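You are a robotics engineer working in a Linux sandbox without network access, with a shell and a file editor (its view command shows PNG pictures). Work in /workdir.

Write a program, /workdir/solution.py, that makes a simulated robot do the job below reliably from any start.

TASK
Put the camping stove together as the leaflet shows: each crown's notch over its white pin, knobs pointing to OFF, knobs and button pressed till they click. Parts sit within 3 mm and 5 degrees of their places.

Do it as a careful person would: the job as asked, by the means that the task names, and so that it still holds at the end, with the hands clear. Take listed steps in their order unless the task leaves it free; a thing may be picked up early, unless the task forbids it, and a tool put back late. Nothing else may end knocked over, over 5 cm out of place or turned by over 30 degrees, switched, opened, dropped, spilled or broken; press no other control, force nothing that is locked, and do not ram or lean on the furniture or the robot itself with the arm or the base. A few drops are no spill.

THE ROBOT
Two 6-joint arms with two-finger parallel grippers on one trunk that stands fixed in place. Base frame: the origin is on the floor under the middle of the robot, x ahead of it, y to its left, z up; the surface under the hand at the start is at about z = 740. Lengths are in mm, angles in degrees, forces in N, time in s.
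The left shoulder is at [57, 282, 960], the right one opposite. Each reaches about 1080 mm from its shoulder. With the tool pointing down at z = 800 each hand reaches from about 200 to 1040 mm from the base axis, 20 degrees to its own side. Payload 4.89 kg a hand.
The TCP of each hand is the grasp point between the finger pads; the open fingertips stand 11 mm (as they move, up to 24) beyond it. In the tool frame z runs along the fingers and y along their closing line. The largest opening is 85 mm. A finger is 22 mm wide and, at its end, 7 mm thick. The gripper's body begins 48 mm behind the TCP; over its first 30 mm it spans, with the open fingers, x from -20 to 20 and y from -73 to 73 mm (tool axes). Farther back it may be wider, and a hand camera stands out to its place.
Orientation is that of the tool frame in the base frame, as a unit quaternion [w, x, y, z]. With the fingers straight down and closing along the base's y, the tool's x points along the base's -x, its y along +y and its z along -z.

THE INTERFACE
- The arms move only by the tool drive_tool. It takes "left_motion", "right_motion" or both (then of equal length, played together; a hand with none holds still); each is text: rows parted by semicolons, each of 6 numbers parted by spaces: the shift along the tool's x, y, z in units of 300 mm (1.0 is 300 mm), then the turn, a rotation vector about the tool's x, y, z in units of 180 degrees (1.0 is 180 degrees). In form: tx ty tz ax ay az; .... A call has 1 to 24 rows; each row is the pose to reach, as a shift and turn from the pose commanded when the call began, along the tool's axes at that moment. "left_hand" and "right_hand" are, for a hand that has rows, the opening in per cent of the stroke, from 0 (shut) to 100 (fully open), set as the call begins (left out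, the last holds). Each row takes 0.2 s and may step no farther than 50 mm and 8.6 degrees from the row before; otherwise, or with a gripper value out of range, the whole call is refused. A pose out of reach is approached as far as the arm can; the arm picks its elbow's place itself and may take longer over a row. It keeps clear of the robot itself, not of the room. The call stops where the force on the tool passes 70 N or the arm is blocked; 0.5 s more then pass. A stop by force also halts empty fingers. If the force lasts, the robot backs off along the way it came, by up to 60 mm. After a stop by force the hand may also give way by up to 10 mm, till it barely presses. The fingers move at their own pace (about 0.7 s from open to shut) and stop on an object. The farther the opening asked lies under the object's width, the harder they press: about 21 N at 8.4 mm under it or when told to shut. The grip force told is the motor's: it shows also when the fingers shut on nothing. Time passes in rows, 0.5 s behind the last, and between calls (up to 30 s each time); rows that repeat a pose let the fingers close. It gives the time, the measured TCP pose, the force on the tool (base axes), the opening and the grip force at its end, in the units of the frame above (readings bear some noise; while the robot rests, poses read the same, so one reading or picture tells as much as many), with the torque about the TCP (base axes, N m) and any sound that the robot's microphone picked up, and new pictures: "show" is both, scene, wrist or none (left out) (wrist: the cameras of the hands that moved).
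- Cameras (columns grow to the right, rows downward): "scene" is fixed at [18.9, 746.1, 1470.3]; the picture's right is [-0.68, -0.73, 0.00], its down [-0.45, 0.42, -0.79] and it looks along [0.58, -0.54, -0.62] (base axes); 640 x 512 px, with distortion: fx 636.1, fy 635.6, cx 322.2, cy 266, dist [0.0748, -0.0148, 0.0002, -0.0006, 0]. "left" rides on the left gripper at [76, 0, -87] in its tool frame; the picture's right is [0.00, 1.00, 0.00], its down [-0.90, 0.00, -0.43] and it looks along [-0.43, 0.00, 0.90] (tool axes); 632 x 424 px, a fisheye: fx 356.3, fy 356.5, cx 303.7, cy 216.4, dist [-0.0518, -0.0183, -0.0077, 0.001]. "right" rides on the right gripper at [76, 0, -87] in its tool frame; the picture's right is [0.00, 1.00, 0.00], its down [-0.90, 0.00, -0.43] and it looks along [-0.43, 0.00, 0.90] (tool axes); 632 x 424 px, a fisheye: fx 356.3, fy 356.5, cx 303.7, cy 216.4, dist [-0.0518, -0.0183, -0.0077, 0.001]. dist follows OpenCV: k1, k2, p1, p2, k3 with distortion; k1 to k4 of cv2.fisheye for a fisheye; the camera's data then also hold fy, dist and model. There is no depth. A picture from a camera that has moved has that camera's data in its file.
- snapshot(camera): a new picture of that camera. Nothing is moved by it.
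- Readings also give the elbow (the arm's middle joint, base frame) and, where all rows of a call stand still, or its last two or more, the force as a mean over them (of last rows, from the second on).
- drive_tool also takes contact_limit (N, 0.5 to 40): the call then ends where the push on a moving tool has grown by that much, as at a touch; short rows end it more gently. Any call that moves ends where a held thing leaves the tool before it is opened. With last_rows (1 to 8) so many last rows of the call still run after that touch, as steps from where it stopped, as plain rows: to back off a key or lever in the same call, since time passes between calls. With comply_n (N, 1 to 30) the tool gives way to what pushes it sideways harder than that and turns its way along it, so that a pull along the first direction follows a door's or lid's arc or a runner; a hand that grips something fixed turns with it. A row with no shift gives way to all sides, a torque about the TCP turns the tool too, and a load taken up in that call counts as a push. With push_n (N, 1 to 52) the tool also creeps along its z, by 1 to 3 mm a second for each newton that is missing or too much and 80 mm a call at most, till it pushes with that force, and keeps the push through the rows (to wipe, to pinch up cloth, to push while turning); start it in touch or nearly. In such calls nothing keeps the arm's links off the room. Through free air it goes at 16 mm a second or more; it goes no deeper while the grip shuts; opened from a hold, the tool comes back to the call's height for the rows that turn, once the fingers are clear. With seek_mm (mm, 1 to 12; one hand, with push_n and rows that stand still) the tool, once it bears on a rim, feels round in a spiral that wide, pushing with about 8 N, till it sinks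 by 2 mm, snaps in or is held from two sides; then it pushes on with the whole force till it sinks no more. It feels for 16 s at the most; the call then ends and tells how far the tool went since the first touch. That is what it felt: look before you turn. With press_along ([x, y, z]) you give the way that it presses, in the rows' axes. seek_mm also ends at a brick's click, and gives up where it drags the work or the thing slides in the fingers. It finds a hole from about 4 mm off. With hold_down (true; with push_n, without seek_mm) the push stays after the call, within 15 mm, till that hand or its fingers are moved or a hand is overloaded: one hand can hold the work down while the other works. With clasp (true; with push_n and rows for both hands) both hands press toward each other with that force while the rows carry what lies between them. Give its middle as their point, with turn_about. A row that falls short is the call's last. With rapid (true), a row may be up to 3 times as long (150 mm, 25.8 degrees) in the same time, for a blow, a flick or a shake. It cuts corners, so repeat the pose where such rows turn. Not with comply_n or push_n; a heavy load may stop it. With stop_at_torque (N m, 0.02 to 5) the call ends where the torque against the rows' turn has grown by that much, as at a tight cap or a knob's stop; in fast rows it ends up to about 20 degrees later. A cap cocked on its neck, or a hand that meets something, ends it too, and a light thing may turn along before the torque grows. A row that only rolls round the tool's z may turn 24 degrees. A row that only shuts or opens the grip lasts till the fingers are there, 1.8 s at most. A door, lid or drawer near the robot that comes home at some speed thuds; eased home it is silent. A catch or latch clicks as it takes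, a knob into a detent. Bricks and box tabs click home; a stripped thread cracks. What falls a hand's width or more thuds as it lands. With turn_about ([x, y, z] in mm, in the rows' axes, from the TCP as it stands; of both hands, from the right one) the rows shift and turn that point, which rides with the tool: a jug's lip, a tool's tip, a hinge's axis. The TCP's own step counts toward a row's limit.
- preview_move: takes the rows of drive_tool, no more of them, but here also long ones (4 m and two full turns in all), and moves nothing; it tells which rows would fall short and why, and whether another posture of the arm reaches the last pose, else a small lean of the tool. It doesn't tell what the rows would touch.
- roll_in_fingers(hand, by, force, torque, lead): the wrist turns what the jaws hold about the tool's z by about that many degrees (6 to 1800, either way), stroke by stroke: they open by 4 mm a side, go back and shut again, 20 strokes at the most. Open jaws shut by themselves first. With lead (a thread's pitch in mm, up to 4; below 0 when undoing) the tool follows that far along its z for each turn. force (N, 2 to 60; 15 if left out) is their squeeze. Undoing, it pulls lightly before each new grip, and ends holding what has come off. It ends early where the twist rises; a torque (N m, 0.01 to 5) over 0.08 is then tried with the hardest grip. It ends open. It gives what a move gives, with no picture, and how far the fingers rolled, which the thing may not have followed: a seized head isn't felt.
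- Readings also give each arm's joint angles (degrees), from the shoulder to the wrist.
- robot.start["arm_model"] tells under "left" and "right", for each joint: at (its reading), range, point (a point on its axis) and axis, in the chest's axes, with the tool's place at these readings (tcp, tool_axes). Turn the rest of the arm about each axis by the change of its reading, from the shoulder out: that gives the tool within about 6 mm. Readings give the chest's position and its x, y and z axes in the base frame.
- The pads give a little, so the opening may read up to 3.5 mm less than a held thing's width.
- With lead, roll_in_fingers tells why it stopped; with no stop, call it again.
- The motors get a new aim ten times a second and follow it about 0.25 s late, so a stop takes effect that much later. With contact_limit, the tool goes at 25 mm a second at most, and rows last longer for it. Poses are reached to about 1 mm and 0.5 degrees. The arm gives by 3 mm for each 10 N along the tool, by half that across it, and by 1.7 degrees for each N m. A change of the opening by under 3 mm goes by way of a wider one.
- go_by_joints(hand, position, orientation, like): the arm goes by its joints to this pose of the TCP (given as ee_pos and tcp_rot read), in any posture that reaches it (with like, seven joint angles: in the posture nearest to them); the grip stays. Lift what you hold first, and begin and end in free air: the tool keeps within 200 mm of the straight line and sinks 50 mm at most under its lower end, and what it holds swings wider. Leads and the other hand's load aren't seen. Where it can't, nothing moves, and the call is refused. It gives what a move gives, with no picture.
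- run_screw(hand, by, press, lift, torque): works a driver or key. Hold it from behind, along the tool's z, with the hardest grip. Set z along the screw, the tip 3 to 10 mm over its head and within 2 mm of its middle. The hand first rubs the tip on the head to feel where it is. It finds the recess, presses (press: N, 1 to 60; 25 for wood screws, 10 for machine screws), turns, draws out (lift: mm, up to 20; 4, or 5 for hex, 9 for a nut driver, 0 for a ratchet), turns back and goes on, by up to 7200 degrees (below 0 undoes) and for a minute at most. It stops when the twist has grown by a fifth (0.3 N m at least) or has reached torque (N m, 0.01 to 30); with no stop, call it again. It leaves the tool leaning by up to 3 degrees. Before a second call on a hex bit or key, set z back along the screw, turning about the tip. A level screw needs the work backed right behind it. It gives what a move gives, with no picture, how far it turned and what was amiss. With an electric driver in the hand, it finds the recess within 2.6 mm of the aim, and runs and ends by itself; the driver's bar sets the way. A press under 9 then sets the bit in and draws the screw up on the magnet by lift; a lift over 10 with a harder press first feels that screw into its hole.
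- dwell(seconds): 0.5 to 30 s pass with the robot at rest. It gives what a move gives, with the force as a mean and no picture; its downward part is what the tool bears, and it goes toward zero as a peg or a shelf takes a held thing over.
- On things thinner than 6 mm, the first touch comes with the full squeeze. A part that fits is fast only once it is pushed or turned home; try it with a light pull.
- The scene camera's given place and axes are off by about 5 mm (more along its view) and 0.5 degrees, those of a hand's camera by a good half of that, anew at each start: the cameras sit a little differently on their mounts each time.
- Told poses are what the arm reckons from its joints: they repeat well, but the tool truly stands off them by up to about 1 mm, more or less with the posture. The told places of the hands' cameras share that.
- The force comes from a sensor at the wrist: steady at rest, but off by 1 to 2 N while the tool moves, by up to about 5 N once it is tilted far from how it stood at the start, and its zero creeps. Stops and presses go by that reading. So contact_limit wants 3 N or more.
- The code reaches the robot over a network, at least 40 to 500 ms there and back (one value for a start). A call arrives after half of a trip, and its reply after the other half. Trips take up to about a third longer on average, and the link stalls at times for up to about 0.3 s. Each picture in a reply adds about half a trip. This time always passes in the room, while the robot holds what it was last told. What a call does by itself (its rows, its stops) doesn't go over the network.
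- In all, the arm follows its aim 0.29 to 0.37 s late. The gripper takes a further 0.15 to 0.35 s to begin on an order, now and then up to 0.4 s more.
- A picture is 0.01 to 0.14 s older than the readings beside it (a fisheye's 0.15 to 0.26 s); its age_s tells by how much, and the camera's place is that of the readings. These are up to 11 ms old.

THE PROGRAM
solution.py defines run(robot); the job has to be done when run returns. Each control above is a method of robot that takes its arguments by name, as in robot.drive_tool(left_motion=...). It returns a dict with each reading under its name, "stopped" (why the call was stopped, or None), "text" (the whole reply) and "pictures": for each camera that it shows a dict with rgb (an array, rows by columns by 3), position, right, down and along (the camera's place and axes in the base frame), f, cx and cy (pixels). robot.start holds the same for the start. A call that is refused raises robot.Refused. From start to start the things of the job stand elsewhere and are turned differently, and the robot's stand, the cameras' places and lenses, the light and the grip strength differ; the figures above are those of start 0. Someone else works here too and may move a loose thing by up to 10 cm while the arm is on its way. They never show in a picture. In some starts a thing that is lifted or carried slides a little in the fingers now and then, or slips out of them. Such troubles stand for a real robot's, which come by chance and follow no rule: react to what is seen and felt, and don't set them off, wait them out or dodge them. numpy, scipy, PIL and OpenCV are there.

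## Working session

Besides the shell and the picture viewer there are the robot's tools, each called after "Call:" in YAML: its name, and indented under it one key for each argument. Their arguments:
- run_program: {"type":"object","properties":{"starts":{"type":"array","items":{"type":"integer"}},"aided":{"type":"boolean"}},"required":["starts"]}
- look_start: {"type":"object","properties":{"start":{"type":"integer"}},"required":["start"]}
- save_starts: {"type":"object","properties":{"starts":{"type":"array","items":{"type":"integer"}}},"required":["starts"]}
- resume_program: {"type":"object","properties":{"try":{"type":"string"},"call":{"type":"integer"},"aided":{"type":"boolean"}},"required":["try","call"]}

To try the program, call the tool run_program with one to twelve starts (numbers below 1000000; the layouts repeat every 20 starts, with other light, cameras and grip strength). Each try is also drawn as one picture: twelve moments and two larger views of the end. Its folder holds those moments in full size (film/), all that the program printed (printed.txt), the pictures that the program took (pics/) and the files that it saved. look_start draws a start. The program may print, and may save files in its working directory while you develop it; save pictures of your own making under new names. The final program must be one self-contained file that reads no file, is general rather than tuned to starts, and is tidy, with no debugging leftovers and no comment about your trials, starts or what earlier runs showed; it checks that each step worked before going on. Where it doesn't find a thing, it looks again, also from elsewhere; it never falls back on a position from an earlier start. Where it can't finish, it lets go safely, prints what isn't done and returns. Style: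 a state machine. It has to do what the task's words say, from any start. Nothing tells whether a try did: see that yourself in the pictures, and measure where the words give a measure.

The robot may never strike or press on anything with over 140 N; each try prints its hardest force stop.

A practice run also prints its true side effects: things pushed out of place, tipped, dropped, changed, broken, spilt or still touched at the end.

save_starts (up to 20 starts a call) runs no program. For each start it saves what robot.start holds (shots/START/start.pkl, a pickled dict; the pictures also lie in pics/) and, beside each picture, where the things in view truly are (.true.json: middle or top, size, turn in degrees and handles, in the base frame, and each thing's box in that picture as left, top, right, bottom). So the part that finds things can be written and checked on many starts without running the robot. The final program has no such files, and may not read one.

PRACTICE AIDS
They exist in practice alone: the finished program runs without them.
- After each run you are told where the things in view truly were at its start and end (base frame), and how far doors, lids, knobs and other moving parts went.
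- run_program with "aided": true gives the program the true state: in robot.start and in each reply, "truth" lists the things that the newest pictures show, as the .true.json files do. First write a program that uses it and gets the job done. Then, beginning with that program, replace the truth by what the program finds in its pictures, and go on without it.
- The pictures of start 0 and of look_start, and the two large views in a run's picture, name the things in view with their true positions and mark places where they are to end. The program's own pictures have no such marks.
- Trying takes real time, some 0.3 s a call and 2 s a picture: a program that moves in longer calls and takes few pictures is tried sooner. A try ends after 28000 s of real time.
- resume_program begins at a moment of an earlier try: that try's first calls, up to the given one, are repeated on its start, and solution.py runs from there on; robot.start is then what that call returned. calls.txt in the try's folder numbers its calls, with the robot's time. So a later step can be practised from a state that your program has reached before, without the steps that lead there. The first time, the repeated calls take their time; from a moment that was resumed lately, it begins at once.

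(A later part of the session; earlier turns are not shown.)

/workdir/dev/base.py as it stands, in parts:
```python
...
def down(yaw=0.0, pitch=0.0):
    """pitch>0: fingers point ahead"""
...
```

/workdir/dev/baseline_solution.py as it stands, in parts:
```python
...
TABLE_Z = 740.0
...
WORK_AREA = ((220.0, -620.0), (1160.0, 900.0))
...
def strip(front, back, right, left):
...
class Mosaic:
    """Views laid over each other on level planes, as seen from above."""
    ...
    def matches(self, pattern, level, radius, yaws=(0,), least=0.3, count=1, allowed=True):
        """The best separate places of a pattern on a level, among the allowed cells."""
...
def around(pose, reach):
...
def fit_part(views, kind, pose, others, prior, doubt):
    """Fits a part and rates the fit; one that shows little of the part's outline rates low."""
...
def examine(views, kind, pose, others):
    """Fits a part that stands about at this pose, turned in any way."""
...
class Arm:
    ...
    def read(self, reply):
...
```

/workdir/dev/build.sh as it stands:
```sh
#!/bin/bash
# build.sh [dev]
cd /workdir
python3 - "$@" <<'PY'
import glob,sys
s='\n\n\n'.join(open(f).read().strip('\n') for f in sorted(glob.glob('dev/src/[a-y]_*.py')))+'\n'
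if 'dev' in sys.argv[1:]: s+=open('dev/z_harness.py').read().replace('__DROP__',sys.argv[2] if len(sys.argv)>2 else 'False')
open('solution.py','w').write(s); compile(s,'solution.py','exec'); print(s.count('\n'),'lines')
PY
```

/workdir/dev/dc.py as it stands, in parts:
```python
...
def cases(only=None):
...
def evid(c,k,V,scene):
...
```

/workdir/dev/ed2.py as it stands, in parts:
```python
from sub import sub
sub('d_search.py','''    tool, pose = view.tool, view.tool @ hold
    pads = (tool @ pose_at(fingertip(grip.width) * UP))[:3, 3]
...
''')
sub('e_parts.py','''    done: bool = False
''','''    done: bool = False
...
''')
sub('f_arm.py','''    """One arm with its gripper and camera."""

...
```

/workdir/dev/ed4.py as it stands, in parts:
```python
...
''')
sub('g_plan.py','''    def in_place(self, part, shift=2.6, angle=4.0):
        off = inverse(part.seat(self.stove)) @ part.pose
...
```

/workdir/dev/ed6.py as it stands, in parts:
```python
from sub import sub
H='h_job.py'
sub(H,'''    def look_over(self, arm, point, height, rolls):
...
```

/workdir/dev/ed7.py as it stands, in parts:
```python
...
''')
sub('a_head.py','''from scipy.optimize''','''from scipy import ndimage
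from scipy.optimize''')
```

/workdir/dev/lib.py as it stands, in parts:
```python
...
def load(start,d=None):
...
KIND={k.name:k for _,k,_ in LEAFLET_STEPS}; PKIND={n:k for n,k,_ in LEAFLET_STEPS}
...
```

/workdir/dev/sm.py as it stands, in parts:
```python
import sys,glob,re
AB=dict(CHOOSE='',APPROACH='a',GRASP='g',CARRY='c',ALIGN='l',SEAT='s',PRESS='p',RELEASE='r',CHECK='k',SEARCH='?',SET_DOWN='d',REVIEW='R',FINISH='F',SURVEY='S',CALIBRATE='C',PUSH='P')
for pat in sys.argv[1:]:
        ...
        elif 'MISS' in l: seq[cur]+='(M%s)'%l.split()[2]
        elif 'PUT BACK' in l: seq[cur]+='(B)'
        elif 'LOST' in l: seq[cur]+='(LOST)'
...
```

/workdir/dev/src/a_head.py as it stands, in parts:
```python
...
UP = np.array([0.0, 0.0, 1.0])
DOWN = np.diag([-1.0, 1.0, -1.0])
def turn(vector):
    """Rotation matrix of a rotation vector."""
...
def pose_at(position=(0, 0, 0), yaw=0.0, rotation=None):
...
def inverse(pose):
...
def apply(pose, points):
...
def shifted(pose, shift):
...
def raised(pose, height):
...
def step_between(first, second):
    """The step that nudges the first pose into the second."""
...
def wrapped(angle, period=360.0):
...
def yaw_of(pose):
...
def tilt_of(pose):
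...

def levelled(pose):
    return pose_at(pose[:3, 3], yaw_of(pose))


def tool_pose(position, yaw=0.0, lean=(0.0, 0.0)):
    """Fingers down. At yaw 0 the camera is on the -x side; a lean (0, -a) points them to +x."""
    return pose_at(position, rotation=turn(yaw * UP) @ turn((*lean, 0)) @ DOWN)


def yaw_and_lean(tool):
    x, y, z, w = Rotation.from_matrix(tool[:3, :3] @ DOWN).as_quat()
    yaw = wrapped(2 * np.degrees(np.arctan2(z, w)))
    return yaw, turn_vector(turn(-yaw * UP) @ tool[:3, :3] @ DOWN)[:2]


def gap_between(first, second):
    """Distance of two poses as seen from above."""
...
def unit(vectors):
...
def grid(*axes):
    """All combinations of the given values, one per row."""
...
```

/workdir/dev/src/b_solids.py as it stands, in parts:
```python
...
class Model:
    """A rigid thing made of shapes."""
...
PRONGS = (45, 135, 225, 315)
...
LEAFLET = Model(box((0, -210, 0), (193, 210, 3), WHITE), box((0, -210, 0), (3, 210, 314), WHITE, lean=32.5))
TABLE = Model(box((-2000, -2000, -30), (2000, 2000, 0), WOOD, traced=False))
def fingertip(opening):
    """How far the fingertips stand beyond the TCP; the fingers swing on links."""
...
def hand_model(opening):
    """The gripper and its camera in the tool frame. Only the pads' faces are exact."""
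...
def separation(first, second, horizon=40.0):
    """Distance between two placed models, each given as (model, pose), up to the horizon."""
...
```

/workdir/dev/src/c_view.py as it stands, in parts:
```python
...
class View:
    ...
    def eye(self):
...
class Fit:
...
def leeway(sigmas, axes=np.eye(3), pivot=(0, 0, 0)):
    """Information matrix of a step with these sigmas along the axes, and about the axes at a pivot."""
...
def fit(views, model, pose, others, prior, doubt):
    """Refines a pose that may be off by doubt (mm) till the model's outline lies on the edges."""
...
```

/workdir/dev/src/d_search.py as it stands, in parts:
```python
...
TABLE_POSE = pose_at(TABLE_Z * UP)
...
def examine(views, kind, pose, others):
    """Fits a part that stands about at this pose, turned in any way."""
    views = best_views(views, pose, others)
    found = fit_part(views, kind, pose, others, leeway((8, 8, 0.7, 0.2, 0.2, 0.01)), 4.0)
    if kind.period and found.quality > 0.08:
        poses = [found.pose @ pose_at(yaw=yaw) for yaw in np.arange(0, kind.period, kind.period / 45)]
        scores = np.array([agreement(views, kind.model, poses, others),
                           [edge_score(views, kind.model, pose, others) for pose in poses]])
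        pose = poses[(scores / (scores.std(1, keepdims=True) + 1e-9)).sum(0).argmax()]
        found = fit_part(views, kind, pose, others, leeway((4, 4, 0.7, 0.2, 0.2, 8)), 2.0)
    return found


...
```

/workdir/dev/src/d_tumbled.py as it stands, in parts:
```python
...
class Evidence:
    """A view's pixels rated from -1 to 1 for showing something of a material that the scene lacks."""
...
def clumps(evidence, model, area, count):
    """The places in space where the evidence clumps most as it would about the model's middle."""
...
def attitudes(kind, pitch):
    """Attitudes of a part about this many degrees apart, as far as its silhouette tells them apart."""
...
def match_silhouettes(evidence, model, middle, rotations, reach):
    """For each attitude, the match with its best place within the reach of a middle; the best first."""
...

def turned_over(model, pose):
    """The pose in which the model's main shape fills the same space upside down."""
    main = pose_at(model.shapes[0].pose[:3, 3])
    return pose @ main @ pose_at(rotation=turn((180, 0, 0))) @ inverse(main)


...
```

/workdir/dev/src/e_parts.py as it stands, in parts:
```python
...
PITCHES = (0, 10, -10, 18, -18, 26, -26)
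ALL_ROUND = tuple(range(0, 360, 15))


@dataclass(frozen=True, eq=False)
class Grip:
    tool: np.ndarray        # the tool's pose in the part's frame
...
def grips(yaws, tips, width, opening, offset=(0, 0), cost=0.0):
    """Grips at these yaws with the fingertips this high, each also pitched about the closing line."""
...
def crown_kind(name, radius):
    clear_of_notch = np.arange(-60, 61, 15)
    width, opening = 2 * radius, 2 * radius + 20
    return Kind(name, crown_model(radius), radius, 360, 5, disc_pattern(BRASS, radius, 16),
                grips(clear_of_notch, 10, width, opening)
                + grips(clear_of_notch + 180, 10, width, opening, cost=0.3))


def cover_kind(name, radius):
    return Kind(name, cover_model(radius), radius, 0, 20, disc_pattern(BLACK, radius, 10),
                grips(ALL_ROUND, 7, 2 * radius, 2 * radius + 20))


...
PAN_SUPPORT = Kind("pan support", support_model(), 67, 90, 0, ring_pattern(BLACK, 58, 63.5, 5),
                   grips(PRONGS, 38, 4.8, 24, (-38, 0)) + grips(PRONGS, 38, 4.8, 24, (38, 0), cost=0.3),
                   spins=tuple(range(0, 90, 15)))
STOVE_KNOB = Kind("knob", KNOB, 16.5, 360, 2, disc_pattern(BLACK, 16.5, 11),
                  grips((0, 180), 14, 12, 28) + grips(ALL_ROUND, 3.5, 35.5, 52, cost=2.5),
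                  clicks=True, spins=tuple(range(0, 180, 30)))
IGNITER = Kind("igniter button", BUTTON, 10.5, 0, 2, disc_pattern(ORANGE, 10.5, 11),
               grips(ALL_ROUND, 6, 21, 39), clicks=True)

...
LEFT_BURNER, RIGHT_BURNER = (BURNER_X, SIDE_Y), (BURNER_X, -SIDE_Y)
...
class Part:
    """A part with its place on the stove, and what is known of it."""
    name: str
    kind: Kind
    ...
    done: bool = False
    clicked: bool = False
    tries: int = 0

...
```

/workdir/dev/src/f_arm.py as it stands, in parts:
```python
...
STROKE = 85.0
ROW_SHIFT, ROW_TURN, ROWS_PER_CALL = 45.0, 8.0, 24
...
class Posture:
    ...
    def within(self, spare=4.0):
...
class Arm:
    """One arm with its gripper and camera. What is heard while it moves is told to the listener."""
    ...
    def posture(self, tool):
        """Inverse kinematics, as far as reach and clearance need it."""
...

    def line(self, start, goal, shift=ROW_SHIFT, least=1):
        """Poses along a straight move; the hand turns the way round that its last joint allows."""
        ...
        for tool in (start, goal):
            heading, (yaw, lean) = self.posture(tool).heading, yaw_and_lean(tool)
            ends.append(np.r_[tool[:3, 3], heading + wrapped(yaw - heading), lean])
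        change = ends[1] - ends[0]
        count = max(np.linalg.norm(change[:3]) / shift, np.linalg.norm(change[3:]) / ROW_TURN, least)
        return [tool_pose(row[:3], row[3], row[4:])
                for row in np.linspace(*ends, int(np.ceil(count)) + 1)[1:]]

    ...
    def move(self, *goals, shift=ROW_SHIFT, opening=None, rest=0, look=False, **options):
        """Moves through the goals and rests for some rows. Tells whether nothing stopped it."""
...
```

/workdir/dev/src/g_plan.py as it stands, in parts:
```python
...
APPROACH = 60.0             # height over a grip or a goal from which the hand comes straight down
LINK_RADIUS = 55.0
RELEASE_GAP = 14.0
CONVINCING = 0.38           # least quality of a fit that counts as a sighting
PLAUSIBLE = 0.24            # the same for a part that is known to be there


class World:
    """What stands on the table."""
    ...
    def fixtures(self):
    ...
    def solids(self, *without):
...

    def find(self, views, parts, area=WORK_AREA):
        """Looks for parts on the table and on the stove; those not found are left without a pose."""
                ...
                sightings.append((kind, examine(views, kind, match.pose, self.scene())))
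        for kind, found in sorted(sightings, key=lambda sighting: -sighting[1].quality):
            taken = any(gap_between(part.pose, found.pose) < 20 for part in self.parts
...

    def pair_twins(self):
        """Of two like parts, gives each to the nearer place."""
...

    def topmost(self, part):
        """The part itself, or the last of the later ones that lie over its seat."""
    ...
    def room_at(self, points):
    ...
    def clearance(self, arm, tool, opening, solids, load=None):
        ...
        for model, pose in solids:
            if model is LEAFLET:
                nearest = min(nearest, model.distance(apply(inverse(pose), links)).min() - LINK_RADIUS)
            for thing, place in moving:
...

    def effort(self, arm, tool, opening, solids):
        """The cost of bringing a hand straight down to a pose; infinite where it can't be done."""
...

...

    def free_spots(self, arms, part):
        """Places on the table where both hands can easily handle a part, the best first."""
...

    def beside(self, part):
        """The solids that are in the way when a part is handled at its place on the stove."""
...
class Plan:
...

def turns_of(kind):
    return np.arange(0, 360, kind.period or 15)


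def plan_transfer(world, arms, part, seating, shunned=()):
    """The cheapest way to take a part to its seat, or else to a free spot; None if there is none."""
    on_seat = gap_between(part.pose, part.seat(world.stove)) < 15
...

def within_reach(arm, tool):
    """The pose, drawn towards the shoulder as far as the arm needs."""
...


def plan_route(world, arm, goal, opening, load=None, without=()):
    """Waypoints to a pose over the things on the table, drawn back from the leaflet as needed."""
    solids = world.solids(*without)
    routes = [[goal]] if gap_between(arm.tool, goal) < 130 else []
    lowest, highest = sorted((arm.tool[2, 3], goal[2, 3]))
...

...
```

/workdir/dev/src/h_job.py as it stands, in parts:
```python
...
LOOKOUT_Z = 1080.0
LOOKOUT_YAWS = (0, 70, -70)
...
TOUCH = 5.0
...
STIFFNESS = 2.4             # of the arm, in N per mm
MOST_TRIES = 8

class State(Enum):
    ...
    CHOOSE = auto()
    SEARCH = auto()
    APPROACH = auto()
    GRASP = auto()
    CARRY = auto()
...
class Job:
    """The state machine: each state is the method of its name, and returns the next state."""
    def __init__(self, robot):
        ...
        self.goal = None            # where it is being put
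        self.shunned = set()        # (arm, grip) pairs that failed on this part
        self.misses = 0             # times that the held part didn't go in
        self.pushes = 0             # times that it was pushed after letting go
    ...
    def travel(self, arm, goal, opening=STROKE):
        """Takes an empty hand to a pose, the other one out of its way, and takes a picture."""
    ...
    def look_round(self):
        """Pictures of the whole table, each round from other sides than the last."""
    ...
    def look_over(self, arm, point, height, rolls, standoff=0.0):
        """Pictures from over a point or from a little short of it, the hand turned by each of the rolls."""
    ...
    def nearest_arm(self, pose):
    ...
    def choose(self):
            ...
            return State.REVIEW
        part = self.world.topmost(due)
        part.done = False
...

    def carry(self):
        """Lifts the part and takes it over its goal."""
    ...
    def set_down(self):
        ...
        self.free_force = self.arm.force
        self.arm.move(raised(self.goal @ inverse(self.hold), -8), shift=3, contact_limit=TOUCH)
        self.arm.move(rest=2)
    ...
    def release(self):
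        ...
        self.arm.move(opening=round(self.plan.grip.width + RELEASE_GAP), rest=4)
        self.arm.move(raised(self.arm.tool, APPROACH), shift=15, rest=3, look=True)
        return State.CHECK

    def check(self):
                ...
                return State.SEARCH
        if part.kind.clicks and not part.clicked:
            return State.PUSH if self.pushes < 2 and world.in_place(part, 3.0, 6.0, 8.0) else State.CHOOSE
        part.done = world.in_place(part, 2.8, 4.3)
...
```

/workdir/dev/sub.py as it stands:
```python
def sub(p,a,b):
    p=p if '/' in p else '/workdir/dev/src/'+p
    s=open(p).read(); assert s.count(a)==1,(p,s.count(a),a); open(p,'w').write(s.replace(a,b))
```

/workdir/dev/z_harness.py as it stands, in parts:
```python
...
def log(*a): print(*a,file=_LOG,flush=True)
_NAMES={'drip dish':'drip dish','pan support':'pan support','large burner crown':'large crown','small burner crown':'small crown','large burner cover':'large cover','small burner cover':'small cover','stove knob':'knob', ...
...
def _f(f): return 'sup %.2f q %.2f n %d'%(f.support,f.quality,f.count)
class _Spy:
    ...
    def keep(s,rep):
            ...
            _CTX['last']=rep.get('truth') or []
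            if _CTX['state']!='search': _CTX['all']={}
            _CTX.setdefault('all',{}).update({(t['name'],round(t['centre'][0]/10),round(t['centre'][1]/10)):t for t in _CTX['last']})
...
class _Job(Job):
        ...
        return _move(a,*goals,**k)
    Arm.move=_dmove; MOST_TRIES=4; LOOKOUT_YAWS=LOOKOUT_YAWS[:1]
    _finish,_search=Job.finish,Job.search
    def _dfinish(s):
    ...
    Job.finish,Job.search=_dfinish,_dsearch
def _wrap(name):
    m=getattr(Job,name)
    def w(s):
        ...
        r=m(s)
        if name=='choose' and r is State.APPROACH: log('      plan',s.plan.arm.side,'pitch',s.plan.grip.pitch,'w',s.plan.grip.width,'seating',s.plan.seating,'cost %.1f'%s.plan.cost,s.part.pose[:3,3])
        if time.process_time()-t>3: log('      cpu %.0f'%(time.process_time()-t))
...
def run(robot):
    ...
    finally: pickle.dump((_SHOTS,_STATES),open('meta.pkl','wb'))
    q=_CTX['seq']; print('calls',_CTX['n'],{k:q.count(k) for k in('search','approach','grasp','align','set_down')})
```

```bash
cd /workdir/dev; python3 - <<'E'
from sub import sub
s=open('src/d_tumbled.py').read()
a=s.index('def turned_over')
s=s[:a]+'''def likely_poses(evidence, kind, middle):
    """Poses of a part about a middle, in the attitudes that best explain what the scene doesn't."""
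    model, poses = kind.model, []
    for match in match_silhouettes(evidence, model, middle, attitudes(kind, 15), 8 + 0.4 * kind.radius):
        if len(poses) < 6 and match.score > 0 and all(match.pose[:3, 2] @ pose[:3, 2] < 0.9 for pose in poses):
            poses.append(match.pose)
    turns = grid((-1, 0, 1), (-1, 0, 1), (-1, 0, 1) if len(kind.spins) > 1 else (0,))
    for step in (7, 3):
        poses = [match_silhouettes(evidence, model, apply(pose, model.middle), pose[:3, :3] @ turn(step * turns),
                                   step + 2)[0].pose for pose in poses]
    return poses


def fit_fallen(views, kind, starts, scene):
    """The best free fit from these starts, each also tried upside down."""
    detailed = Model(*kind.model.shapes, pitch=kind.model.pitch, faint_creases=True)
    body = pose_at(kind.model.shapes[0].pose[:3, 3])
    turn_over = body @ pose_at(rotation=turn((180, 0, 0))) @ inverse(body)

    def refined(pose):
        prior = leeway((4, 4, 4, 6, 6, 6 if kind.period else 0.01), pose[:3, :3])
        return fit_part(views, kind, pose, scene, prior, 3.0)

    def merit(found):
        """A part neither hovers nor sinks into things, and sooner lands right side up."""
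        gap = min(separation((kind.model, found.pose), solid) for solid in scene)
        edges = fit(views, detailed, found.pose, scene, leeway([0.01] * 6), 0).count
        return (found.quality * np.sqrt(edges) * (1 - 0.3 * np.clip((abs(gap) - 2) / 3, 0, 1))
                * (1 + 0.015 * found.pose[2, 2]))

    best = sorted(map(refined, starts), key=lambda found: -found.quality)[:3]
    fits = [refined(found.pose @ flip) for found in best for flip in (np.eye(4), turn_over)]
    return max(fits, key=merit, default=Fit(None))
'''
open('src/d_tumbled.py','w').write(s)

s=open('src/g_plan.py').read()
a=s.index('    def find(self'); b=s.index('        for kind, found in sorted(sightings')
s=s[:a]+'''    def sightings(self, views, kinds, area):
        """Fits of upright parts of these kinds on the table and on the stove, each with its kind."""
        mosaic = Mosaic(views, area, 2.5, self.fixtures())
        covered = [np.all(np.abs(apply(inverse(pose), np.c_[mosaic.cells, mosaic.cells[:, 0]])
                                 - model.middle)[:, :2] < (model.high - model.middle)[:2], axis=1)
                   for model, pose in self.fixtures()]
        levels = ((TABLE_Z, ~np.any(covered, axis=0), 8), (self.stove[2, 3], covered[0], 3))
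        return [(kind, examine(views, kind, match.pose, self.scene()))
                for kind, (level, allowed, count) in itertools.product(kinds, levels)
                for match in mosaic.matches(kind.pattern, level, kind.radius + 10, count=count, allowed=allowed)]

    def find(self, views, parts, area=WORK_AREA):
        """Looks for parts that stand upright; those not found are left without a pose."""
        for part in parts:
            part.pose = None
        sightings = self.sightings(views, {part.kind for part in parts}, area)
'''+s[b:]
open('src/g_plan.py','w').write(s)
sub('g_plan.py','''    def pair_twins(self):''','''    def evidence(self, views, part):
        return [Evidence(view, part.kind.model.shapes[0].material, self.scene(part), self.room_at)
                for view in views]

    def study(self, views, part, lead):
        """Fits a part that may lie in any way at about this point."""
        kind, near = part.kind, pose_at(lead)
        starts = [found.pose for _, found in self.sightings(views, [kind], around(near, 2 * kind.radius + 30))
                  if gap_between(found.pose, near) < kind.radius + 10]
        starts += likely_poses(self.evidence(views, part), kind, lead)
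        return fit_fallen(views, kind, starts, self.scene(part))

    def pair_twins(self):''')
E
cat > u13.py <<'E'
from dc import *
for n,c,k,V,scene in cases(sys.argv[2] if len(sys.argv)>2 else None):
    if n%2!=int(sys.argv[1]): continue
    t0=time.time(); E=evid(c,k,V,scene); cl=clumps(E,k.model,around(pose_at(c['at']),300),1)
    if not cl: continue
    W=World(); W.stove,W.leaflet,W.room=c['stove'],c['leaflet'],c['room']; W.parts=[Part('',KIND[a],(0,0),P) for a,P in c['others']]; W.evidence=lambda v,p:E
    f=W.study(V,Part('',k,(0,0)),cl[0]); t=c['t']; e=np.linalg.norm(apply(f.pose,k.model.middle)-t['centre'])
    ok=abs(tilt_of(f.pose)-t['tilt'])<5 and e<(4 if t['tilt'] in(0,180) else 12)
    print(n,k.name[-5:],'T%d t%.0f e%.0f q%.2f %.0fs'%(t['tilt'],tilt_of(f.pose),e,f.quality,time.time()-t0),'' if ok else 'BAD',end='| ',flush=True)
E
export OMP_NUM_THREADS=1; time (python3 u13.py 0 >o1.txt 2>&1 & python3 u13.py 1 >o2.txt 2>&1; wait); cat o1.txt o2.txt
```

```text
0  dish T0 t1 e1 q0.63 14s | 2 crown T0 t1 e1 q0.58 16s | 4 cover T180 t180 e1 q0.92 7s | 6 pport T180 t180 e1 q0.89 25s | 8 knob T90 t91 e1 q0.76 13s | 10  dish T0 t1 e2 q0.58 6s | 12 crown T0 t1 e0 q0.71 11s | 14 cover T0 t1 e2 q0.92 6s | 16 pport T0 t0 e1 q0.85 28s | 18 knob T126 t124 e0 q0.81 15s | 20  dish T37 t37 e1 q0.39 7s | 22 crown T0 t1 e0 q0.62 10s | 24 cover T0 t1 e1 q0.91 5s | 26 knob T126 t126 e1 q0.70 23s | 28  dish T0 t2 e1 q0.62 6s | 30 crown T30 t30 e1 q0.63 12s | 32 cover T50 t50 e1 q0.74 6s | 34 pport T38 t38 e1 q0.72 30s | 36 knob T126 t127 e0 q0.78 16s | 38  dish T4 t4 e0 q0.57 8s | 40 crown T0 t0 e2 q0.75 11s | 42 cover T0 t1 e2 q0.76 6s | 44 pport T32 t32 e1 q0.88 31s | 46  dish T13 t12 e1 q0.50 9s | 48 crown T180 t161 e6 q0.38 10s BAD| 50 cover T0 t1 e1 q0.84 7s | 52 pport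 T0 t0 e1 q0.88 28s | 54 utton T0 t2 e0 q0.89 4s | 1  dish T55 t55 e1 q0.55 12s | 3 crown T0 t0 e1 q0.62 15s | 5 cover T157 t157 e1 q0.81 7s | 7 pport T43 t43 e0 q0.84 39s | 9 utton T0 t2 e1 q0.78 4s | 11  dish T59 t58 e1 q0.40 8s | 13 crown T0 t2 e0 q0.55 9s | 15 cover T180 t179 e1 q0.93 5s | 17 pport T0 t0 e1 q0.77 40s | 21 crown T10 t10 e0 q0.72 11s | 23 cover T0 t0 e1 q0.80 7s | 25 pport T11 t11 e1 q0.65 40s | 27 utton T0 t1 e2 q0.79 3s | 29  dish T15 t11 e2 q0.47 7s | 31 crown T0 t1 e1 q0.61 9s | 33 cover T0 t2 e1 q0.89 6s | 35 pport T13 t13 e1 q0.73 33s | 37 utton T0 t3 e1 q0.82 3s | 39  dish T7 t7 e2 q0.61 6s | 41 crown T180 t179 e2 q0.75 9s | 43 cover T0 t1 e1 q0.75 6s | 45 knob T0 t0 e2 q0.84 17s | 47  dish T13 t13 e1 q0.42 8s | 49 cover T0 t2 e1 q0.89 6s | 51 pport T0 t0 e0 q0.78 31s | 53 knob T126 t127 e1 q0.73 17s | 
real	6m11.299s
user	11m39.969s
sys	0m2.717s
```

```bash
cd /workdir/dev; python3 - <<'E'
from sub import sub
sub('g_plan.py','''        starts += likely_poses(self.evidence(views, part), kind, lead)
''','''        starts += [pose @ pose_at(kind.model.high[2] * UP, rotation=DOWN) for pose in starts]
        starts += likely_poses(self.evidence(views, part), kind, lead)
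''')
sub('d_tumbled.py','pose_at(rotation=turn((180, 0, 0)))','pose_at(rotation=DOWN)')

# poses
sub('a_head.py','''def levelled(pose):
    return pose_at(pose[:3, 3], yaw_of(pose))
''','''def levelled(pose):
    return pose_at(pose[:3, 3], yaw_of(pose))


def stands_level(pose):
    return tilt_of(pose) < 5


def settled(pose):
    """The pose, without a tilt that is too slight to be sure of."""
    return levelled(pose) if stands_level(pose) else pose
''')
sub('a_head.py','''def yaw_and_lean(tool):''','''def lean_of(tool):
    return 180 - tilt_of(tool)


def backed(tool, distance):
    """The tool drawn as straight upwards as it can go without moving along its closing line."""
    return shifted(tool, distance * unit(UP - tool[2, 1] * tool[:3, 1]))


def yaw_and_lean(tool):''')

# examine
sub('d_search.py','''    """Fits a part that stands about at this pose, turned in any way."""''','''    """Fits a part that lies about at this pose; if it stands level, it may be turned in any way."""''')
sub('d_search.py','if kind.period and found.quality > 0.08:','if kind.period and stands_level(pose) and found.quality > 0.08:')

# grips
sub('e_parts.py','''ALL_ROUND =''','''STEEP_PITCHES = (40, 55, 70, 85, 100, 115)
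ALL_ROUND =''')
sub('e_parts.py','''@dataclass(frozen=True, eq=False)
class Kind:''','''def steep_grips(yaws, height, width, offset=(0, 0)):
    """Grips from the side on a point at this height, for turning a fallen part back up."""
    found = []
    for yaw, pitch, aside in itertools.product(yaws, np.outer(STEEP_PITCHES, (1, -1)).ravel(), (0, 7, -7)):
        at_point = pose_at(yaw=yaw) @ tool_pose((*offset, height), lean=(0, -pitch))
        tool = at_point @ pose_at((aside, 0, 5 - fingertip(width)))
        found.append(Grip(tool, width, round(width + 18), pitch, 2.5 + abs(pitch) / 120 + abs(aside) / 14))
    return tuple(found)


@dataclass(frozen=True, eq=False)
class Kind:''')
sub('e_parts.py','''                + grips(clear_of_notch + 180, 10, width, opening, cost=0.3))''','''                + grips(clear_of_notch + 180, 10, width, opening, cost=0.3) + steep_grips(ALL_ROUND, 14, width))''')
sub('e_parts.py','''grips(ALL_ROUND, 7, 2 * radius, 2 * radius + 20))''','''grips(ALL_ROUND, 7, 2 * radius, 2 * radius + 20) + steep_grips(ALL_ROUND, 9, 2 * radius))''')
sub('e_parts.py','''grips(PRONGS, 38, 4.8, 24, (38, 0), cost=0.3),
''','''grips(PRONGS, 38, 4.8, 24, (38, 0), cost=0.3)
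                   + steep_grips(PRONGS, 18, 4.8, (-63, 0)) + steep_grips(PRONGS, 18, 4.8, (63, 0)),
''')
sub('e_parts.py','''grips(ALL_ROUND, 3.5, 35.5, 52, cost=2.5),
''','''grips(ALL_ROUND, 3.5, 35.5, 52, cost=2.5)
                  + steep_grips(ALL_ROUND, 5, 35.5),
''')
sub('e_parts.py','''grips(ALL_ROUND, 6, 21, 39), clicks''','''grips(ALL_ROUND, 6, 21, 39) + steep_grips(ALL_ROUND, 8, 21), clicks''')
sub('e_parts.py','''    clicked: bool = False
''','''    lifted: bool = False    # whether it has been in the hand, and so may have fallen
    clicked: bool = False
''')

# arm
sub('f_arm.py','''            heading, (yaw, lean) = self.posture(tool).heading, yaw_and_lean(tool)
            ends.append(np.r_[tool[:3, 3], heading + wrapped(yaw - heading), lean])
        change = ends[1] - ends[0]
        count = max(np.linalg.norm(change[:3]) / shift, np.linalg.norm(change[3:]) / ROW_TURN, least)
''','''            posture, (yaw, lean) = self.posture(tool), yaw_and_lean(tool)
            facing = posture.heading + posture.roll
            ends.append(np.r_[tool[:3, 3], facing + wrapped(yaw - facing), lean])
        change, row_turn = ends[1] - ends[0], ROW_TURN / (1 + max(lean_of(start), lean_of(goal)) / 250)
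        count = max(np.linalg.norm(change[:3]) / shift, np.linalg.norm(change[3:]) / row_turn, 1)
''')
sub('f_arm.py','def line(self, start, goal, shift=ROW_SHIFT, least=1):','def line(self, start, goal, shift):')

# world
sub('g_plan.py','''            if model is LEAFLET:
''','''            if links[:, 2].min() - LINK_RADIUS < pose[2, 3] + model.high[2] + nearest:
''')
s=open('src/g_plan.py').read()
a=s.index('    def effort('); b=s.index('    def free_spots')
s=s[:a]+'''    def effort(self, arm, tool, width, opening, solids):
        """The cost of bringing a hand down to a pose where it holds this width; infinite if it can't be done."""
        low, high = arm.posture(tool), arm.posture(backed(tool, APPROACH))
        if not (low.within(8) and high.within(6)) or self.clearance(arm, tool, width, [(TABLE, TABLE_POSE)]) < 1:
            return np.inf
        clearance = self.clearance(arm, tool, opening, solids)
        skin = apply(tool, hand_model(opening).skin)
        room = self.room_at(skin[skin[:, 2] < TABLE_Z + 200]).min(initial=30)
        return np.inf if clearance < 2.5 else (
            3 * max(0, 1 - clearance / 25) ** 2 + 0.8 * (1 - room / 30) + (abs(low.roll) / 170) ** 2
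            + max(0, 1 - high.spare / 30) + max(0, low.spare - 590) / 25)

    def vantage(self, arm, tool):
        """The nearest pose, higher or towards the shoulder, that the arm reaches clear of everything."""
        inward = unit((arm.shoulder - tool[:3, 3]) * (1, 1, 0))
        for pull, rise in sorted(grid(range(0, 400, 10), range(0, 120, 20)), key=lambda step: step @ (1, 1.5)):
            drawn = shifted(tool, pull * inward + rise * UP)
            if arm.posture(drawn).spare > 10 and self.clearance(arm, drawn, STROKE, self.solids()) > 30:
                return drawn
        return within_reach(arm, raised(tool, 100))

'''+s[b:]
a=s.index('def turns_of'); b=s.index('def within_reach')
s=s[:a]+'''def lean_cost(tool):
    return np.inf if lean_of(tool) > STEEPEST_LEAN else (max(0, lean_of(tool) - 26) / 25) ** 2


def alike(first, second):
    step = step_between(first, second)
    return np.linalg.norm(step[:3]) < 10 and np.linalg.norm(step[3:]) < 20


def ways_down(kind, grip):
    """Poses over a level in which a held part may be let go, with their costs.

    Where the hand can't lean enough to stand the part up, it stands it on an edge from which it tips upright.
    """
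    leans = [lean for lean in (30, 45, 60) if 5 < abs(grip.pitch) - lean <= 70]
    for slant in [0, *(abs(grip.pitch) - lean for lean in leans)]:
        rotation = turn(np.copysign(slant, grip.pitch) * grip.tool[:3, 1])
        pose = pose_at(-(kind.model.skin @ rotation[2]).min() * UP, rotation=rotation)
        yield pose, (slant / 30) ** 2 + lean_cost(pose @ grip.tool)


def plan_transfer(world, arms, part, seating, failures):
    """The cheapest way to take a part to its seat, or else to a free spot; None if there is none."""
    kind, pose, seat = part.kind, settled(part.pose), part.seat(world.stove)
    at_start = world.beside(part) if gap_between(pose, seat) < 6 and tilt_of(pose) < 10 else world.solids(part)
    if seating:
        goals = [seat @ pose_at(yaw=yaw) for yaw in np.arange(0, 360, kind.period or 15)]
        at_goal = world.beside(part)
    else:
        goals = [pose_at(spot, yaw) for spot in world.free_spots(arms, part) for yaw in range(0, 360, 45)]
        at_goal = world.solids(part)

    best, picks = Plan(None, None, None, seating, np.inf), []
    for arm, grip in itertools.product(arms, kind.grips):
        if not (seating and abs(grip.pitch) > 20):
            picks.append((grip.cost + lean_cost(pose @ grip.tool), len(picks), False, arm, grip))
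    heapq.heapify(picks)
    while picks and picks[0][0] < best.cost - 0.15:
        cost, index, checked, arm, grip = heapq.heappop(picks)
        start = pose @ grip.tool
        if not checked:
            if fits_round(kind, grip) and not any(arm is other and alike(start, tool) for other, tool in failures):
                cost += world.effort(arm, start, grip.width, grip.opening, at_start)
                heapq.heappush(picks, (cost, index, True, arm, grip))
            continue
        for (way, way_cost), goal in itertools.product(ways_down(kind, grip), goals):
            end = goal @ way @ grip.tool
            total = cost + way_cost + gap_between(start, end) / 2000
            if total < best.cost:
                total += abs(arm.posture(end).roll - arm.posture(start).roll) / 400
                total += world.effort(arm, end, grip.width, grip.width + RELEASE_GAP, at_goal)
            if total < best.cost:
                best = Plan(arm, grip, inverse(world.stove) @ goal if seating else goal @ way, seating, total)
    return best


def plan_part(world, arms, part, due, failures):
    """Straight to the seat if the part is due, stands level and that goes well, else to a free spot."""
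    relay_cost, plans = 2.0, []
    if due and stands_level(part.pose):
        plans.append(plan_transfer(world, arms, part, True, failures))
    if not plans or plans[0].cost >= 5:
        plans.append(plan_transfer(world, arms, part, False, failures))
    best = min(plans, key=lambda plan: plan.cost + relay_cost * (not plan.seating))
    return best if np.isfinite(best.cost) else None


'''+s[b:]
s=s.replace('''def ways_down(''','''def fits_round(kind, grip):
    """Whether the open hand is clear of the very part that it is to grip."""
    return separation((hand_model(grip.opening), grip.tool), (kind.model, np.eye(4))) > 2


def ways_down(''')
s=s.replace('''"""The cheapest way to take a part to its seat, or else to a free spot; None if there is none."""''','''"""The cheapest way to take a part to its seat, or else to a free spot, by no grip that has failed."""''')
s=s.replace('''RELEASE_GAP = 14.0
''','''STEEPEST_LEAN = 68.0
RELEASE_GAP = 14.0
''')
s=s.replace('''PLAUSIBLE = 0.24            # the same for a part that is known to be there
''','''PLAUSIBLE = 0.24            # the same for a part that is known to be there
''')
s=s.replace('''    solids = world.solids(*without)
    routes''','''    solids = world.scene(*without)
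    routes''')
open('src/g_plan.py','w').write(s)

# job
sub('h_job.py','MOST_TRIES = 8','MOST_TRIES = 12')
sub('h_job.py','    SEARCH = auto()\n','    SEARCH = auto()\n    STUDY = auto()\n')
sub('h_job.py','''        self.shunned = set()        # (arm, grip) pairs that failed on this part
''','''        self.leads = []             # points where a part that is being searched for may lie
        self.failures = []          # (arm, tool pose) of grips that failed
''')
s=open('src/h_job.py').read()
a=s.index('        part = self.world.topmost(due)'); b=s.index('    def carry(self)')
s=s[:a]+'''        part = self.part = self.world.topmost(due)
        part.done = False
        part.tries += 1
        if part.tries > MOST_TRIES:
            return State.FINISH
        if part.pose is None:
            return State.SEARCH
        self.plan = plan_part(self.world, self.arms, part, part is due, self.failures)
        if self.plan is None:
            self.failures.clear()
        return State.SEARCH if self.plan is None else State.APPROACH

    def search(self):
        """Looks for the part round where it was last seen; with no such place, all over the table."""
        part, world = self.part, self.world
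        if part.pose is None:
            area, views = WORK_AREA, self.look_round()
            world.find(views, [other for other in world.parts if not other.done])
            world.pair_twins()
        else:
            area = around(part.pose, 320)
            views = self.look_over(self.nearest_arm(part.pose), part.pose[:3, 3], LOOKOUT_Z - 80, (-110, 0, 110), 70)
            world.find(views, [part], area)
        if part.pose is not None and not part.lifted:
            return State.CHOOSE
        self.leads = [] if part.pose is None else [apply(part.pose, part.kind.model.middle)]
        self.leads += clumps(world.evidence(views, part), part.kind.model, area, 2)
        part.pose = None
        return State.STUDY

    def study(self):
        """Looks closely at each lead from all sides, till one shows how the part lies."""
        best = Fit(None, quality=PLAUSIBLE)
        for lead in self.leads:
            views = self.look_over(self.nearest_arm(pose_at(lead)), lead, lead[2] + 120, (-150, -50, 50, 150), 60)
            best = max(best, self.world.study(views, self.part, lead), key=lambda found: found.quality)
            if best.quality > CONVINCING:
                break
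        self.part.pose = best.pose
        return State.CHOOSE

    def approach(self):
        """Brings the hand over the part, and makes sure of where the part is."""
        part, grip, expected = self.part, self.plan.grip, settled(self.part.pose)
        above = backed(expected @ grip.tool, APPROACH)
        if not self.travel(self.arm, above, grip.opening) or not alike(self.arm.tool, above):
            self.failures.append((self.arm, expected @ grip.tool))
            return State.CHOOSE
        found = examine([self.arm.view], part.kind, expected, self.world.scene(part))
        if found.quality < (CONVINCING if stands_level(expected) else PLAUSIBLE):
            self.failures.append((self.arm, expected @ grip.tool))
            return State.SEARCH
        spin = yaw_of(inverse(expected) @ found.pose)
        turned = wrapped(spin, part.kind.period or 360)
        part.pose = found.pose @ pose_at(yaw=turned - spin)
        return State.GRASP if gap_between(part.pose, expected) < 8 and abs(turned) < 15 else State.CHOOSE

    def grasp(self):
        """Comes down gently, shuts the fingers and checks the width between them."""
        arm, part, grip = self.arm, self.part, self.plan.grip
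        at_grip = settled(part.pose) @ grip.tool
        arm.move(backed(at_grip, APPROACH - 15))
        arm.move(at_grip, shift=4, rest=2, contact_limit=TOUCH)
        if np.linalg.norm(arm.tool[:3, 3] - at_grip[:3, 3]) < 3.5:
            arm.move(opening=0, rest=4)
            if abs(arm.opening - grip.width) < 2.5:
                self.hold, self.misses, self.pushes, part.lifted = inverse(grip.tool), 0, 0, True
                return State.CARRY
            arm.move(opening=grip.opening, rest=4)
        arm.move(backed(at_grip, APPROACH))
        self.failures.append((arm, at_grip))
        return State.SEARCH

'''+s[b:]
open('src/h_job.py','w').write(s)
sub('h_job.py','raised(self.goal @ inverse(self.hold), -8), shift=3','raised(self.goal @ inverse(self.hold), -12), shift=3')
sub('h_job.py','''        self.arm.move(raised(self.arm.tool, APPROACH), shift=15, rest=3, look=True)
        return State.CHECK
''','''        self.arm.move(raised(self.arm.tool, APPROACH), shift=15, rest=3, look=True)
        return State.CHECK if stands_level(self.goal) else State.SEARCH
''')
sub('h_job.py','''        if part.kind.clicks and not part.clicked:
''','''        if not self.plan.seating:
            part.pose = levelled(part.pose)
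            return State.CHOOSE
        if part.kind.clicks and not part.clicked:
''')
E
grep -n "shunned" src/*.py z_harness.py; cat > u15.py <<'E'
from dc import *
# plans for the recorded falls
st=pickle.load(open('/workdir/shots/0/start.pkl','rb')) if glob.glob('/workdir/shots/0/start.pkl') else pickle.load(open(sorted(glob.glob('/workdir/shots/*/start.pkl'))[0],'rb'))
class R: start=st
arms=[Arm(R,s,print) for s in('left','right')]
P=pickle.load(open('fits.pkl','rb')) if glob.glob('fits.pkl') else {}
for n,c,k,V,scene in cases(sys.argv[1] if len(sys.argv)>1 else None):
    if c['t']['tilt']<5 or (len(sys.argv)>2 and n%2!=int(sys.argv[2])): continue
    W=World(); W.stove,W.leaflet,W.room=c['stove'],c['leaflet'],c['room']; W.parts=[Part('',KIND[a],(0,0),Q) for a,Q in c['others']]
    part=Part('',k,LEFT_BURNER)
    if n not in P:
        E=evid(c,k,V,scene); cl=clumps(E,k.model,around(pose_at(c['at']),300),1); W.evidence=lambda v,p:E; P[n]=W.study(V,part,cl[0]).pose; pickle.dump(P,open('fits.pkl','wb'))
    part.pose=P[n]; W.parts.append(part); t0=time.time(); p=plan_part(W,arms,part,True,[])
    if p is None: print(n,k.name,'t%.0f'%tilt_of(P[n]),'NO PLAN %.0fs'%(time.time()-t0),flush=True); continue
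    a,b=part.pose@p.grip.tool,p.goal@p.grip.tool
    print(n,k.name,'t%.0f'%tilt_of(P[n]),p.arm.side,'pitch',p.grip.pitch,'w',p.grip.width,'lean %.0f>%.0f slant %.0f cost %.1f clr %.0f %.0fs'%(lean_of(a),lean_of(b),tilt_of(p.goal),p.cost,W.clearance(p.arm,a,p.grip.opening,W.solids(part)),time.time()-t0),flush=True)
E
OMP_NUM_THREADS=1 timeout 570 python3 u15.py
```

```text
1 drip dish t55 right pitch 10 w 4.4 lean 47>10 slant 0 cost 1.9 clr 19 0s
4 large cover t180 NO PLAN 1s
5 small cover t157 left pitch 115 w 46 lean 42>45 slant 70 cost 11.9 clr 9 1s
6 pan support t180 left pitch 115 w 4.8 lean 65>60 slant 55 cost 12.8 clr 40 0s
7 pan support t43 right pitch 0 w 4.8 lean 43>0 slant 0 cost 0.7 clr 39 0s
8 knob t91 left pitch -55 w 35.5 lean 37>30 slant 25 cost 4.0 clr 40 1s
11 drip dish t58 left pitch 0 w 4.4 lean 58>0 slant 0 cost 2.4 clr 22 0s
15 small cover t179 NO PLAN 0s
18 knob t124 right pitch 115 w 35.5 lean 14>45 slant 70 cost 11.0 clr 11 1s
20 drip dish t37 left pitch 0 w 4.4 lean 37>0 slant 0 cost 0.7 clr 40 0s
21 large crown t10 left pitch 0 w 57.0 lean 10>0 slant 0 cost 0.9 clr 15 0s
25 pan support t11 right pitch 0 w 4.8 lean 11>0 slant 0 cost 0.4 clr 20 0s
26 knob t126 right pitch 85 w 35.5 lean 41>45 slant 40 cost 7.7 clr 8 1s
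29 drip dish t11 right pitch 0 w 4.4 lean 11>0 slant 0 cost 0.2 clr 24 0s
30 large crown t30 left pitch 0 w 57.0 lean 30>0 slant 0 cost 1.1 clr 11 0s
32 large cover t50 right pitch -10 w 58 lean 40>10 slant 0 cost 1.4 clr 23 0s
34 pan support t38 left pitch 0 w 4.8 lean 38>0 slant 0 cost 0.7 clr 40 0s
35 pan support t13 right pitch 0 w 4.8 lean 13>0 slant 0 cost 0.1 clr 29 0s
36 knob t127 left pitch -85 w 35.5 lean 42>45 slant 40 cost 7.4 clr 10 1s
39 drip dish t7 left pitch 0 w 4.4 lean 7>0 slant 0 cost 0.4 clr 30 0s
41 small crown t179 left pitch 115 w 45.0 lean 65>45 slant 70 cost 13.8 clr 12 0s
44 pan support t32 right pitch 0 w 4.8 lean 32>0 slant 0 cost 0.2 clr 39 0s
46 drip dish t12 left pitch 0 w 4.4 lean 12>0 slant 0 cost 0.3 clr 21 0s
47 drip dish t13 right pitch 0 w 4.4 lean 13>0 slant 0 cost 0.3 clr 19 0s
48 small crown t179 right pitch 115 w 45.0 lean 64>45 slant 70 cost 15.4 clr 3 1s
53 knob t127 NO PLAN 1s
```

```bash
cd /workdir/dev; python3 - <<'E'
from sub import sub
sub('e_parts.py','''    for yaw, pitch, aside in itertools.product(yaws, np.outer(STEEP_PITCHES, (1, -1)).ravel(), (0, 7, -7)):''','''    for yaw, pitch, aside in itertools.product(yaws, STEEP_PITCHES, (0, 5, -5, 9, -9)):''')
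sub('e_parts.py','STEEP_PITCHES = (40, 55, 70, 85, 100, 115)','STEEP_PITCHES = tuple(sign * pitch for pitch in range(40, 116, 15) for sign in (1, -1))')
sub('e_parts.py','(aside, 0, 5 - fingertip(width))','(aside, 0, 4 - fingertip(width))')
sub('e_parts.py','abs(aside) / 14','abs(aside) / 8')
sub('e_parts.py','steep_grips(ALL_ROUND, 9, 2 * radius)','steep_grips(ALL_ROUND, 7.5, 2 * radius)')
sub('g_plan.py','[(TABLE, TABLE_POSE)]) < 1:','[(TABLE, TABLE_POSE)]) < 0:')
sub('g_plan.py','clearance < 2.5 else','clearance < 1.5 else')
p='./z_harness.py'
sub(p,"if _CTX['state']!='search': _CTX['all']={}","if _CTX['state'] not in('search','study'): _CTX['all']={}")
sub(p,"Arm.move=_dmove; MOST_TRIES=4; LOOKOUT_YAWS=LOOKOUT_YAWS[:1]","Arm.move=_dmove; MOST_TRIES=7")
s=open(p).read(); a=s.index("    _finish,_search=Job.finish"); b=s.index("def _wrap(name)")
s=s[:a]+'''    _finish=Job.finish
    def _dfinish(s):
        if s.part is not None and not s.part.done and s.hold is None:
            log('      SKIPPED'); s.world.parts.remove(s.part); s.part=None; return State.CHOOSE
        return _finish(s)
    Job.finish=_dfinish
_study=World.study
def _lstudy(w,views,part,lead):
    f=_study(w,views,part,lead); T=[t for t in _CTX['all'].values() if _NAMES.get(t['name'])==part.kind.name]
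    t=min(T,key=lambda t:np.linalg.norm(t['centre']-lead)) if T else None
    if f.pose is None: log('      study nothing'); return f
    m=apply(f.pose,part.kind.model.middle)
    log('      study',len(views),_f(f),'at',apply(inverse(w.stove),m),'tilt %.0f'%tilt_of(f.pose),'TRUE',t and (m-t['centre'],t['tilt'])); return f
World.study=_lstudy
'''+s[b:]
s=s.replace("'cost %.1f'%s.plan.cost,","'cost %.1f'%s.plan.cost,'lean %.0f slant %.0f'%(lean_of(s.part.pose@s.plan.grip.tool),tilt_of(s.plan.goal)),")
s=s.replace("('search','approach',","('search','study','approach',")
open(p,'w').write(s)
sub('./sm.py',"PUSH='P'","PUSH='P',STUDY='y'")
sub('./sm.py',"        elif 'PUT BACK' in l","""        elif 'SKIPPED' in l: seq[cur]+='(SKIP)'
        elif l.startswith('      study') and 'tilt' in l: seq[cur]+='(t%s/%s)'%(re.search(r'tilt (\\d+)',l)[1],l.split()[-1].strip(')'))
        elif 'PUT BACK' in l""")
E
OMP_NUM_THREADS=1 timeout 570 python3 u15.py 4,5,6,15,18,26,41,48,53; cd ..; bash dev/build.sh dev True
```

```text
4 large cover t180 right pitch 115 w 58 lean 65>45 slant 70 cost 15.4 clr 4 1s
5 small cover t157 left pitch 115 w 46 lean 42>45 slant 70 cost 11.8 clr 6 1s
6 pan support t180 left pitch 115 w 4.8 lean 65>60 slant 55 cost 12.9 clr 40 0s
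15 small cover t179 left pitch 115 w 46 lean 65>45 slant 70 cost 15.6 clr 4 0s
18 knob t124 right pitch 115 w 35.5 lean 14>45 slant 70 cost 11.1 clr 11 1s
26 knob t126 right pitch 85 w 35.5 lean 41>45 slant 40 cost 7.6 clr 9 2s
41 small crown t179 left pitch 115 w 45.0 lean 65>45 slant 70 cost 14.1 clr 11 1s
48 small crown t179 left pitch -115 w 45.0 lean 64>60 slant 55 cost 14.4 clr 5 1s
53 knob t127 left pitch -115 w 35.5 lean 42>45 slant 70 cost 13.3 clr 5 1s
2036 lines
```

Call:
run_program:
  starts: [13,14]
  aided: true

```text
start 13: the program ran to its end; ended at 1778 s after 495 calls; force stops 0; side effects: none; picture: runs/016_start13/film.png
truly, at the start (base frame, mm): camping stove middle [678.0, -20.0, 782.0], turned -90.0 degrees; drip dish middle [769.0, 287.0, 748.0], turned 6.0 degrees; pan support middle [493.0, 361.0, 765.0], turned -105.0 degrees; large burner crown middle [408.0, 23.0, 750.0], turned 48.0 degrees; large burner cover middle [609.0, -281.0, 747.0], turned -138.0 degrees; drip dish middle [932.0, -429.0, 748.0], turned 69.0 degrees; pan support middle [550.0, -429.0, 765.0], turned 149.0 degrees; small burner crown middle [444.0, -243.0, 750.0], turned -99.0 degrees; small burner cover middle [660.0, 272.0, 747.0], turned 170.0 degrees; stove knob middle [507.0, 141.0, 753.0], turned 98.0 degrees; stove knob middle [733.0, -256.0, 753.0], turned 131.0 degrees; igniter button middle [713.0, -350.0, 749.0], turned -145.0 degrees
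truly, at the end (base frame, mm): camping stove middle [678.0, -20.0, 782.0], turned -90.0 degrees; drip dish middle [703.0, 74.0, 810.0], turned -36.0 degrees; pan support middle [703.0, 75.0, 827.0], turned -90.0 degrees; large burner crown middle [703.0, 75.0, 817.0], turned -92.0 degrees; large burner cover middle [703.0, 75.0, 829.0], turned -66.0 degrees; drip dish middle [703.0, -116.0, 810.0], turned 96.0 degrees; pan support middle [704.0, -116.0, 827.0], turned 180.0 degrees; small burner crown middle [703.0, -115.0, 817.0], turned -91.0 degrees; small burner cover middle [703.0, -116.0, 829.0], turned 123.0 degrees; stove knob middle [583.0, 75.0, 817.0], turned -89.0 degrees; stove knob middle [583.0, -115.0, 817.0], turned -91.0 degrees; igniter button middle [583.0, -20.0, 813.0], turned -111.0 degrees; sprouting dome middle [568.0, 560.0, 758.0], turned 90.0 degrees; sprouting dome middle [568.0, 635.0, 758.0], turned 90.0 degrees; sprouting dome middle [643.0, 560.0, 758.0], turned 90.0 degrees; sprouting dome middle [643.0, 635.0, 758.0], turned 90.0 degrees
The stove is put together.
calls 495 {'search': 14, 'study': 14, 'approach': 30, 'grasp': 29, 'align': 11, 'set_down': 7}

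start 14: the program ran to its end; ended at 3451 s after 736 calls; force stops 0; side effects: stove dish1 was dropped, not set down; stove cover0 was dropped, not set down; stove dish0 was dropped, not set down; stove crown0 was dropped, not set down; stove cover1 was dropped, not set down; picture: runs/016_start14/film.png
truly, at the start (base frame, mm): camping stove middle [535.0, 140.0, 782.0], turned 173.0 degrees; drip dish middle [762.0, 456.0, 748.0], turned 93.0 degrees; pan support middle [559.0, 584.0, 765.0], turned -171.0 degrees; large burner crown middle [519.0, 385.0, 750.0], turned -38.0 degrees; large burner cover middle [587.0, -107.0, 747.0], turned 145.0 degrees; drip dish middle [826.0, -275.0, 748.0], turned -3.0 degrees; pan support middle [624.0, -271.0, 765.0], turned -68.0 degrees; small burner crown middle [414.0, -118.0, 750.0], turned 19.0 degrees; small burner cover middle [653.0, 428.0, 747.0], turned 106.0 degrees; stove knob middle [370.0, 360.0, 753.0], turned -69.0 degrees; stove knob middle [790.0, -116.0, 753.0], turned 36.0 degrees; igniter button middle [713.0, -110.0, 749.0], turned -55.0 degrees; lamp post middle [708.0, 745.0, 831.0], turned -90.0 degrees; sprouting dome middle [593.0, 710.0, 758.0], turned 90.0 degrees; sprouting dome middle [518.0, 710.0, 758.0], turned 90.0 degrees; post block middle [708.0, 745.0, 758.0], turned -90.0 degrees
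truly, at the end (base frame, mm): camping stove middle [535.0, 140.0, 782.0], turned 173.0 degrees; drip dish middle [438.0, 128.0, 810.0], turned 77.0 degrees; pan support middle [437.0, 128.0, 827.0], turned -7.0 degrees; large burner crown middle [626.0, 103.0, 817.0], turned 173.0 degrees; large burner cover middle [627.0, 103.0, 829.0], turned 150.0 degrees; drip dish middle [625.0, 103.0, 810.0], turned 27.0 degrees; pan support middle [614.0, -179.0, 765.0], turned 14.0 degrees; small burner crown middle [437.0, 128.0, 817.0], turned 173.0 degrees; small burner cover middle [437.0, 128.0, 829.0], turned 87.0 degrees; stove knob middle [458.0, 316.0, 757.0], turned 10.0 degrees; stove knob middle [641.0, 222.0, 817.0], turned 172.0 degrees; igniter button middle [601.0, 131.0, 816.0], turned -48.0 degrees; sprouting dome middle [518.0, 710.0, 758.0], turned 90.0 degrees; sprouting dome middle [593.0, 710.0, 758.0], turned 90.0 degrees
The stove is put together.
calls 736 {'search': 36, 'study': 35, 'approach': 35, 'grasp': 32, 'align': 8, 'set_down': 7}
```

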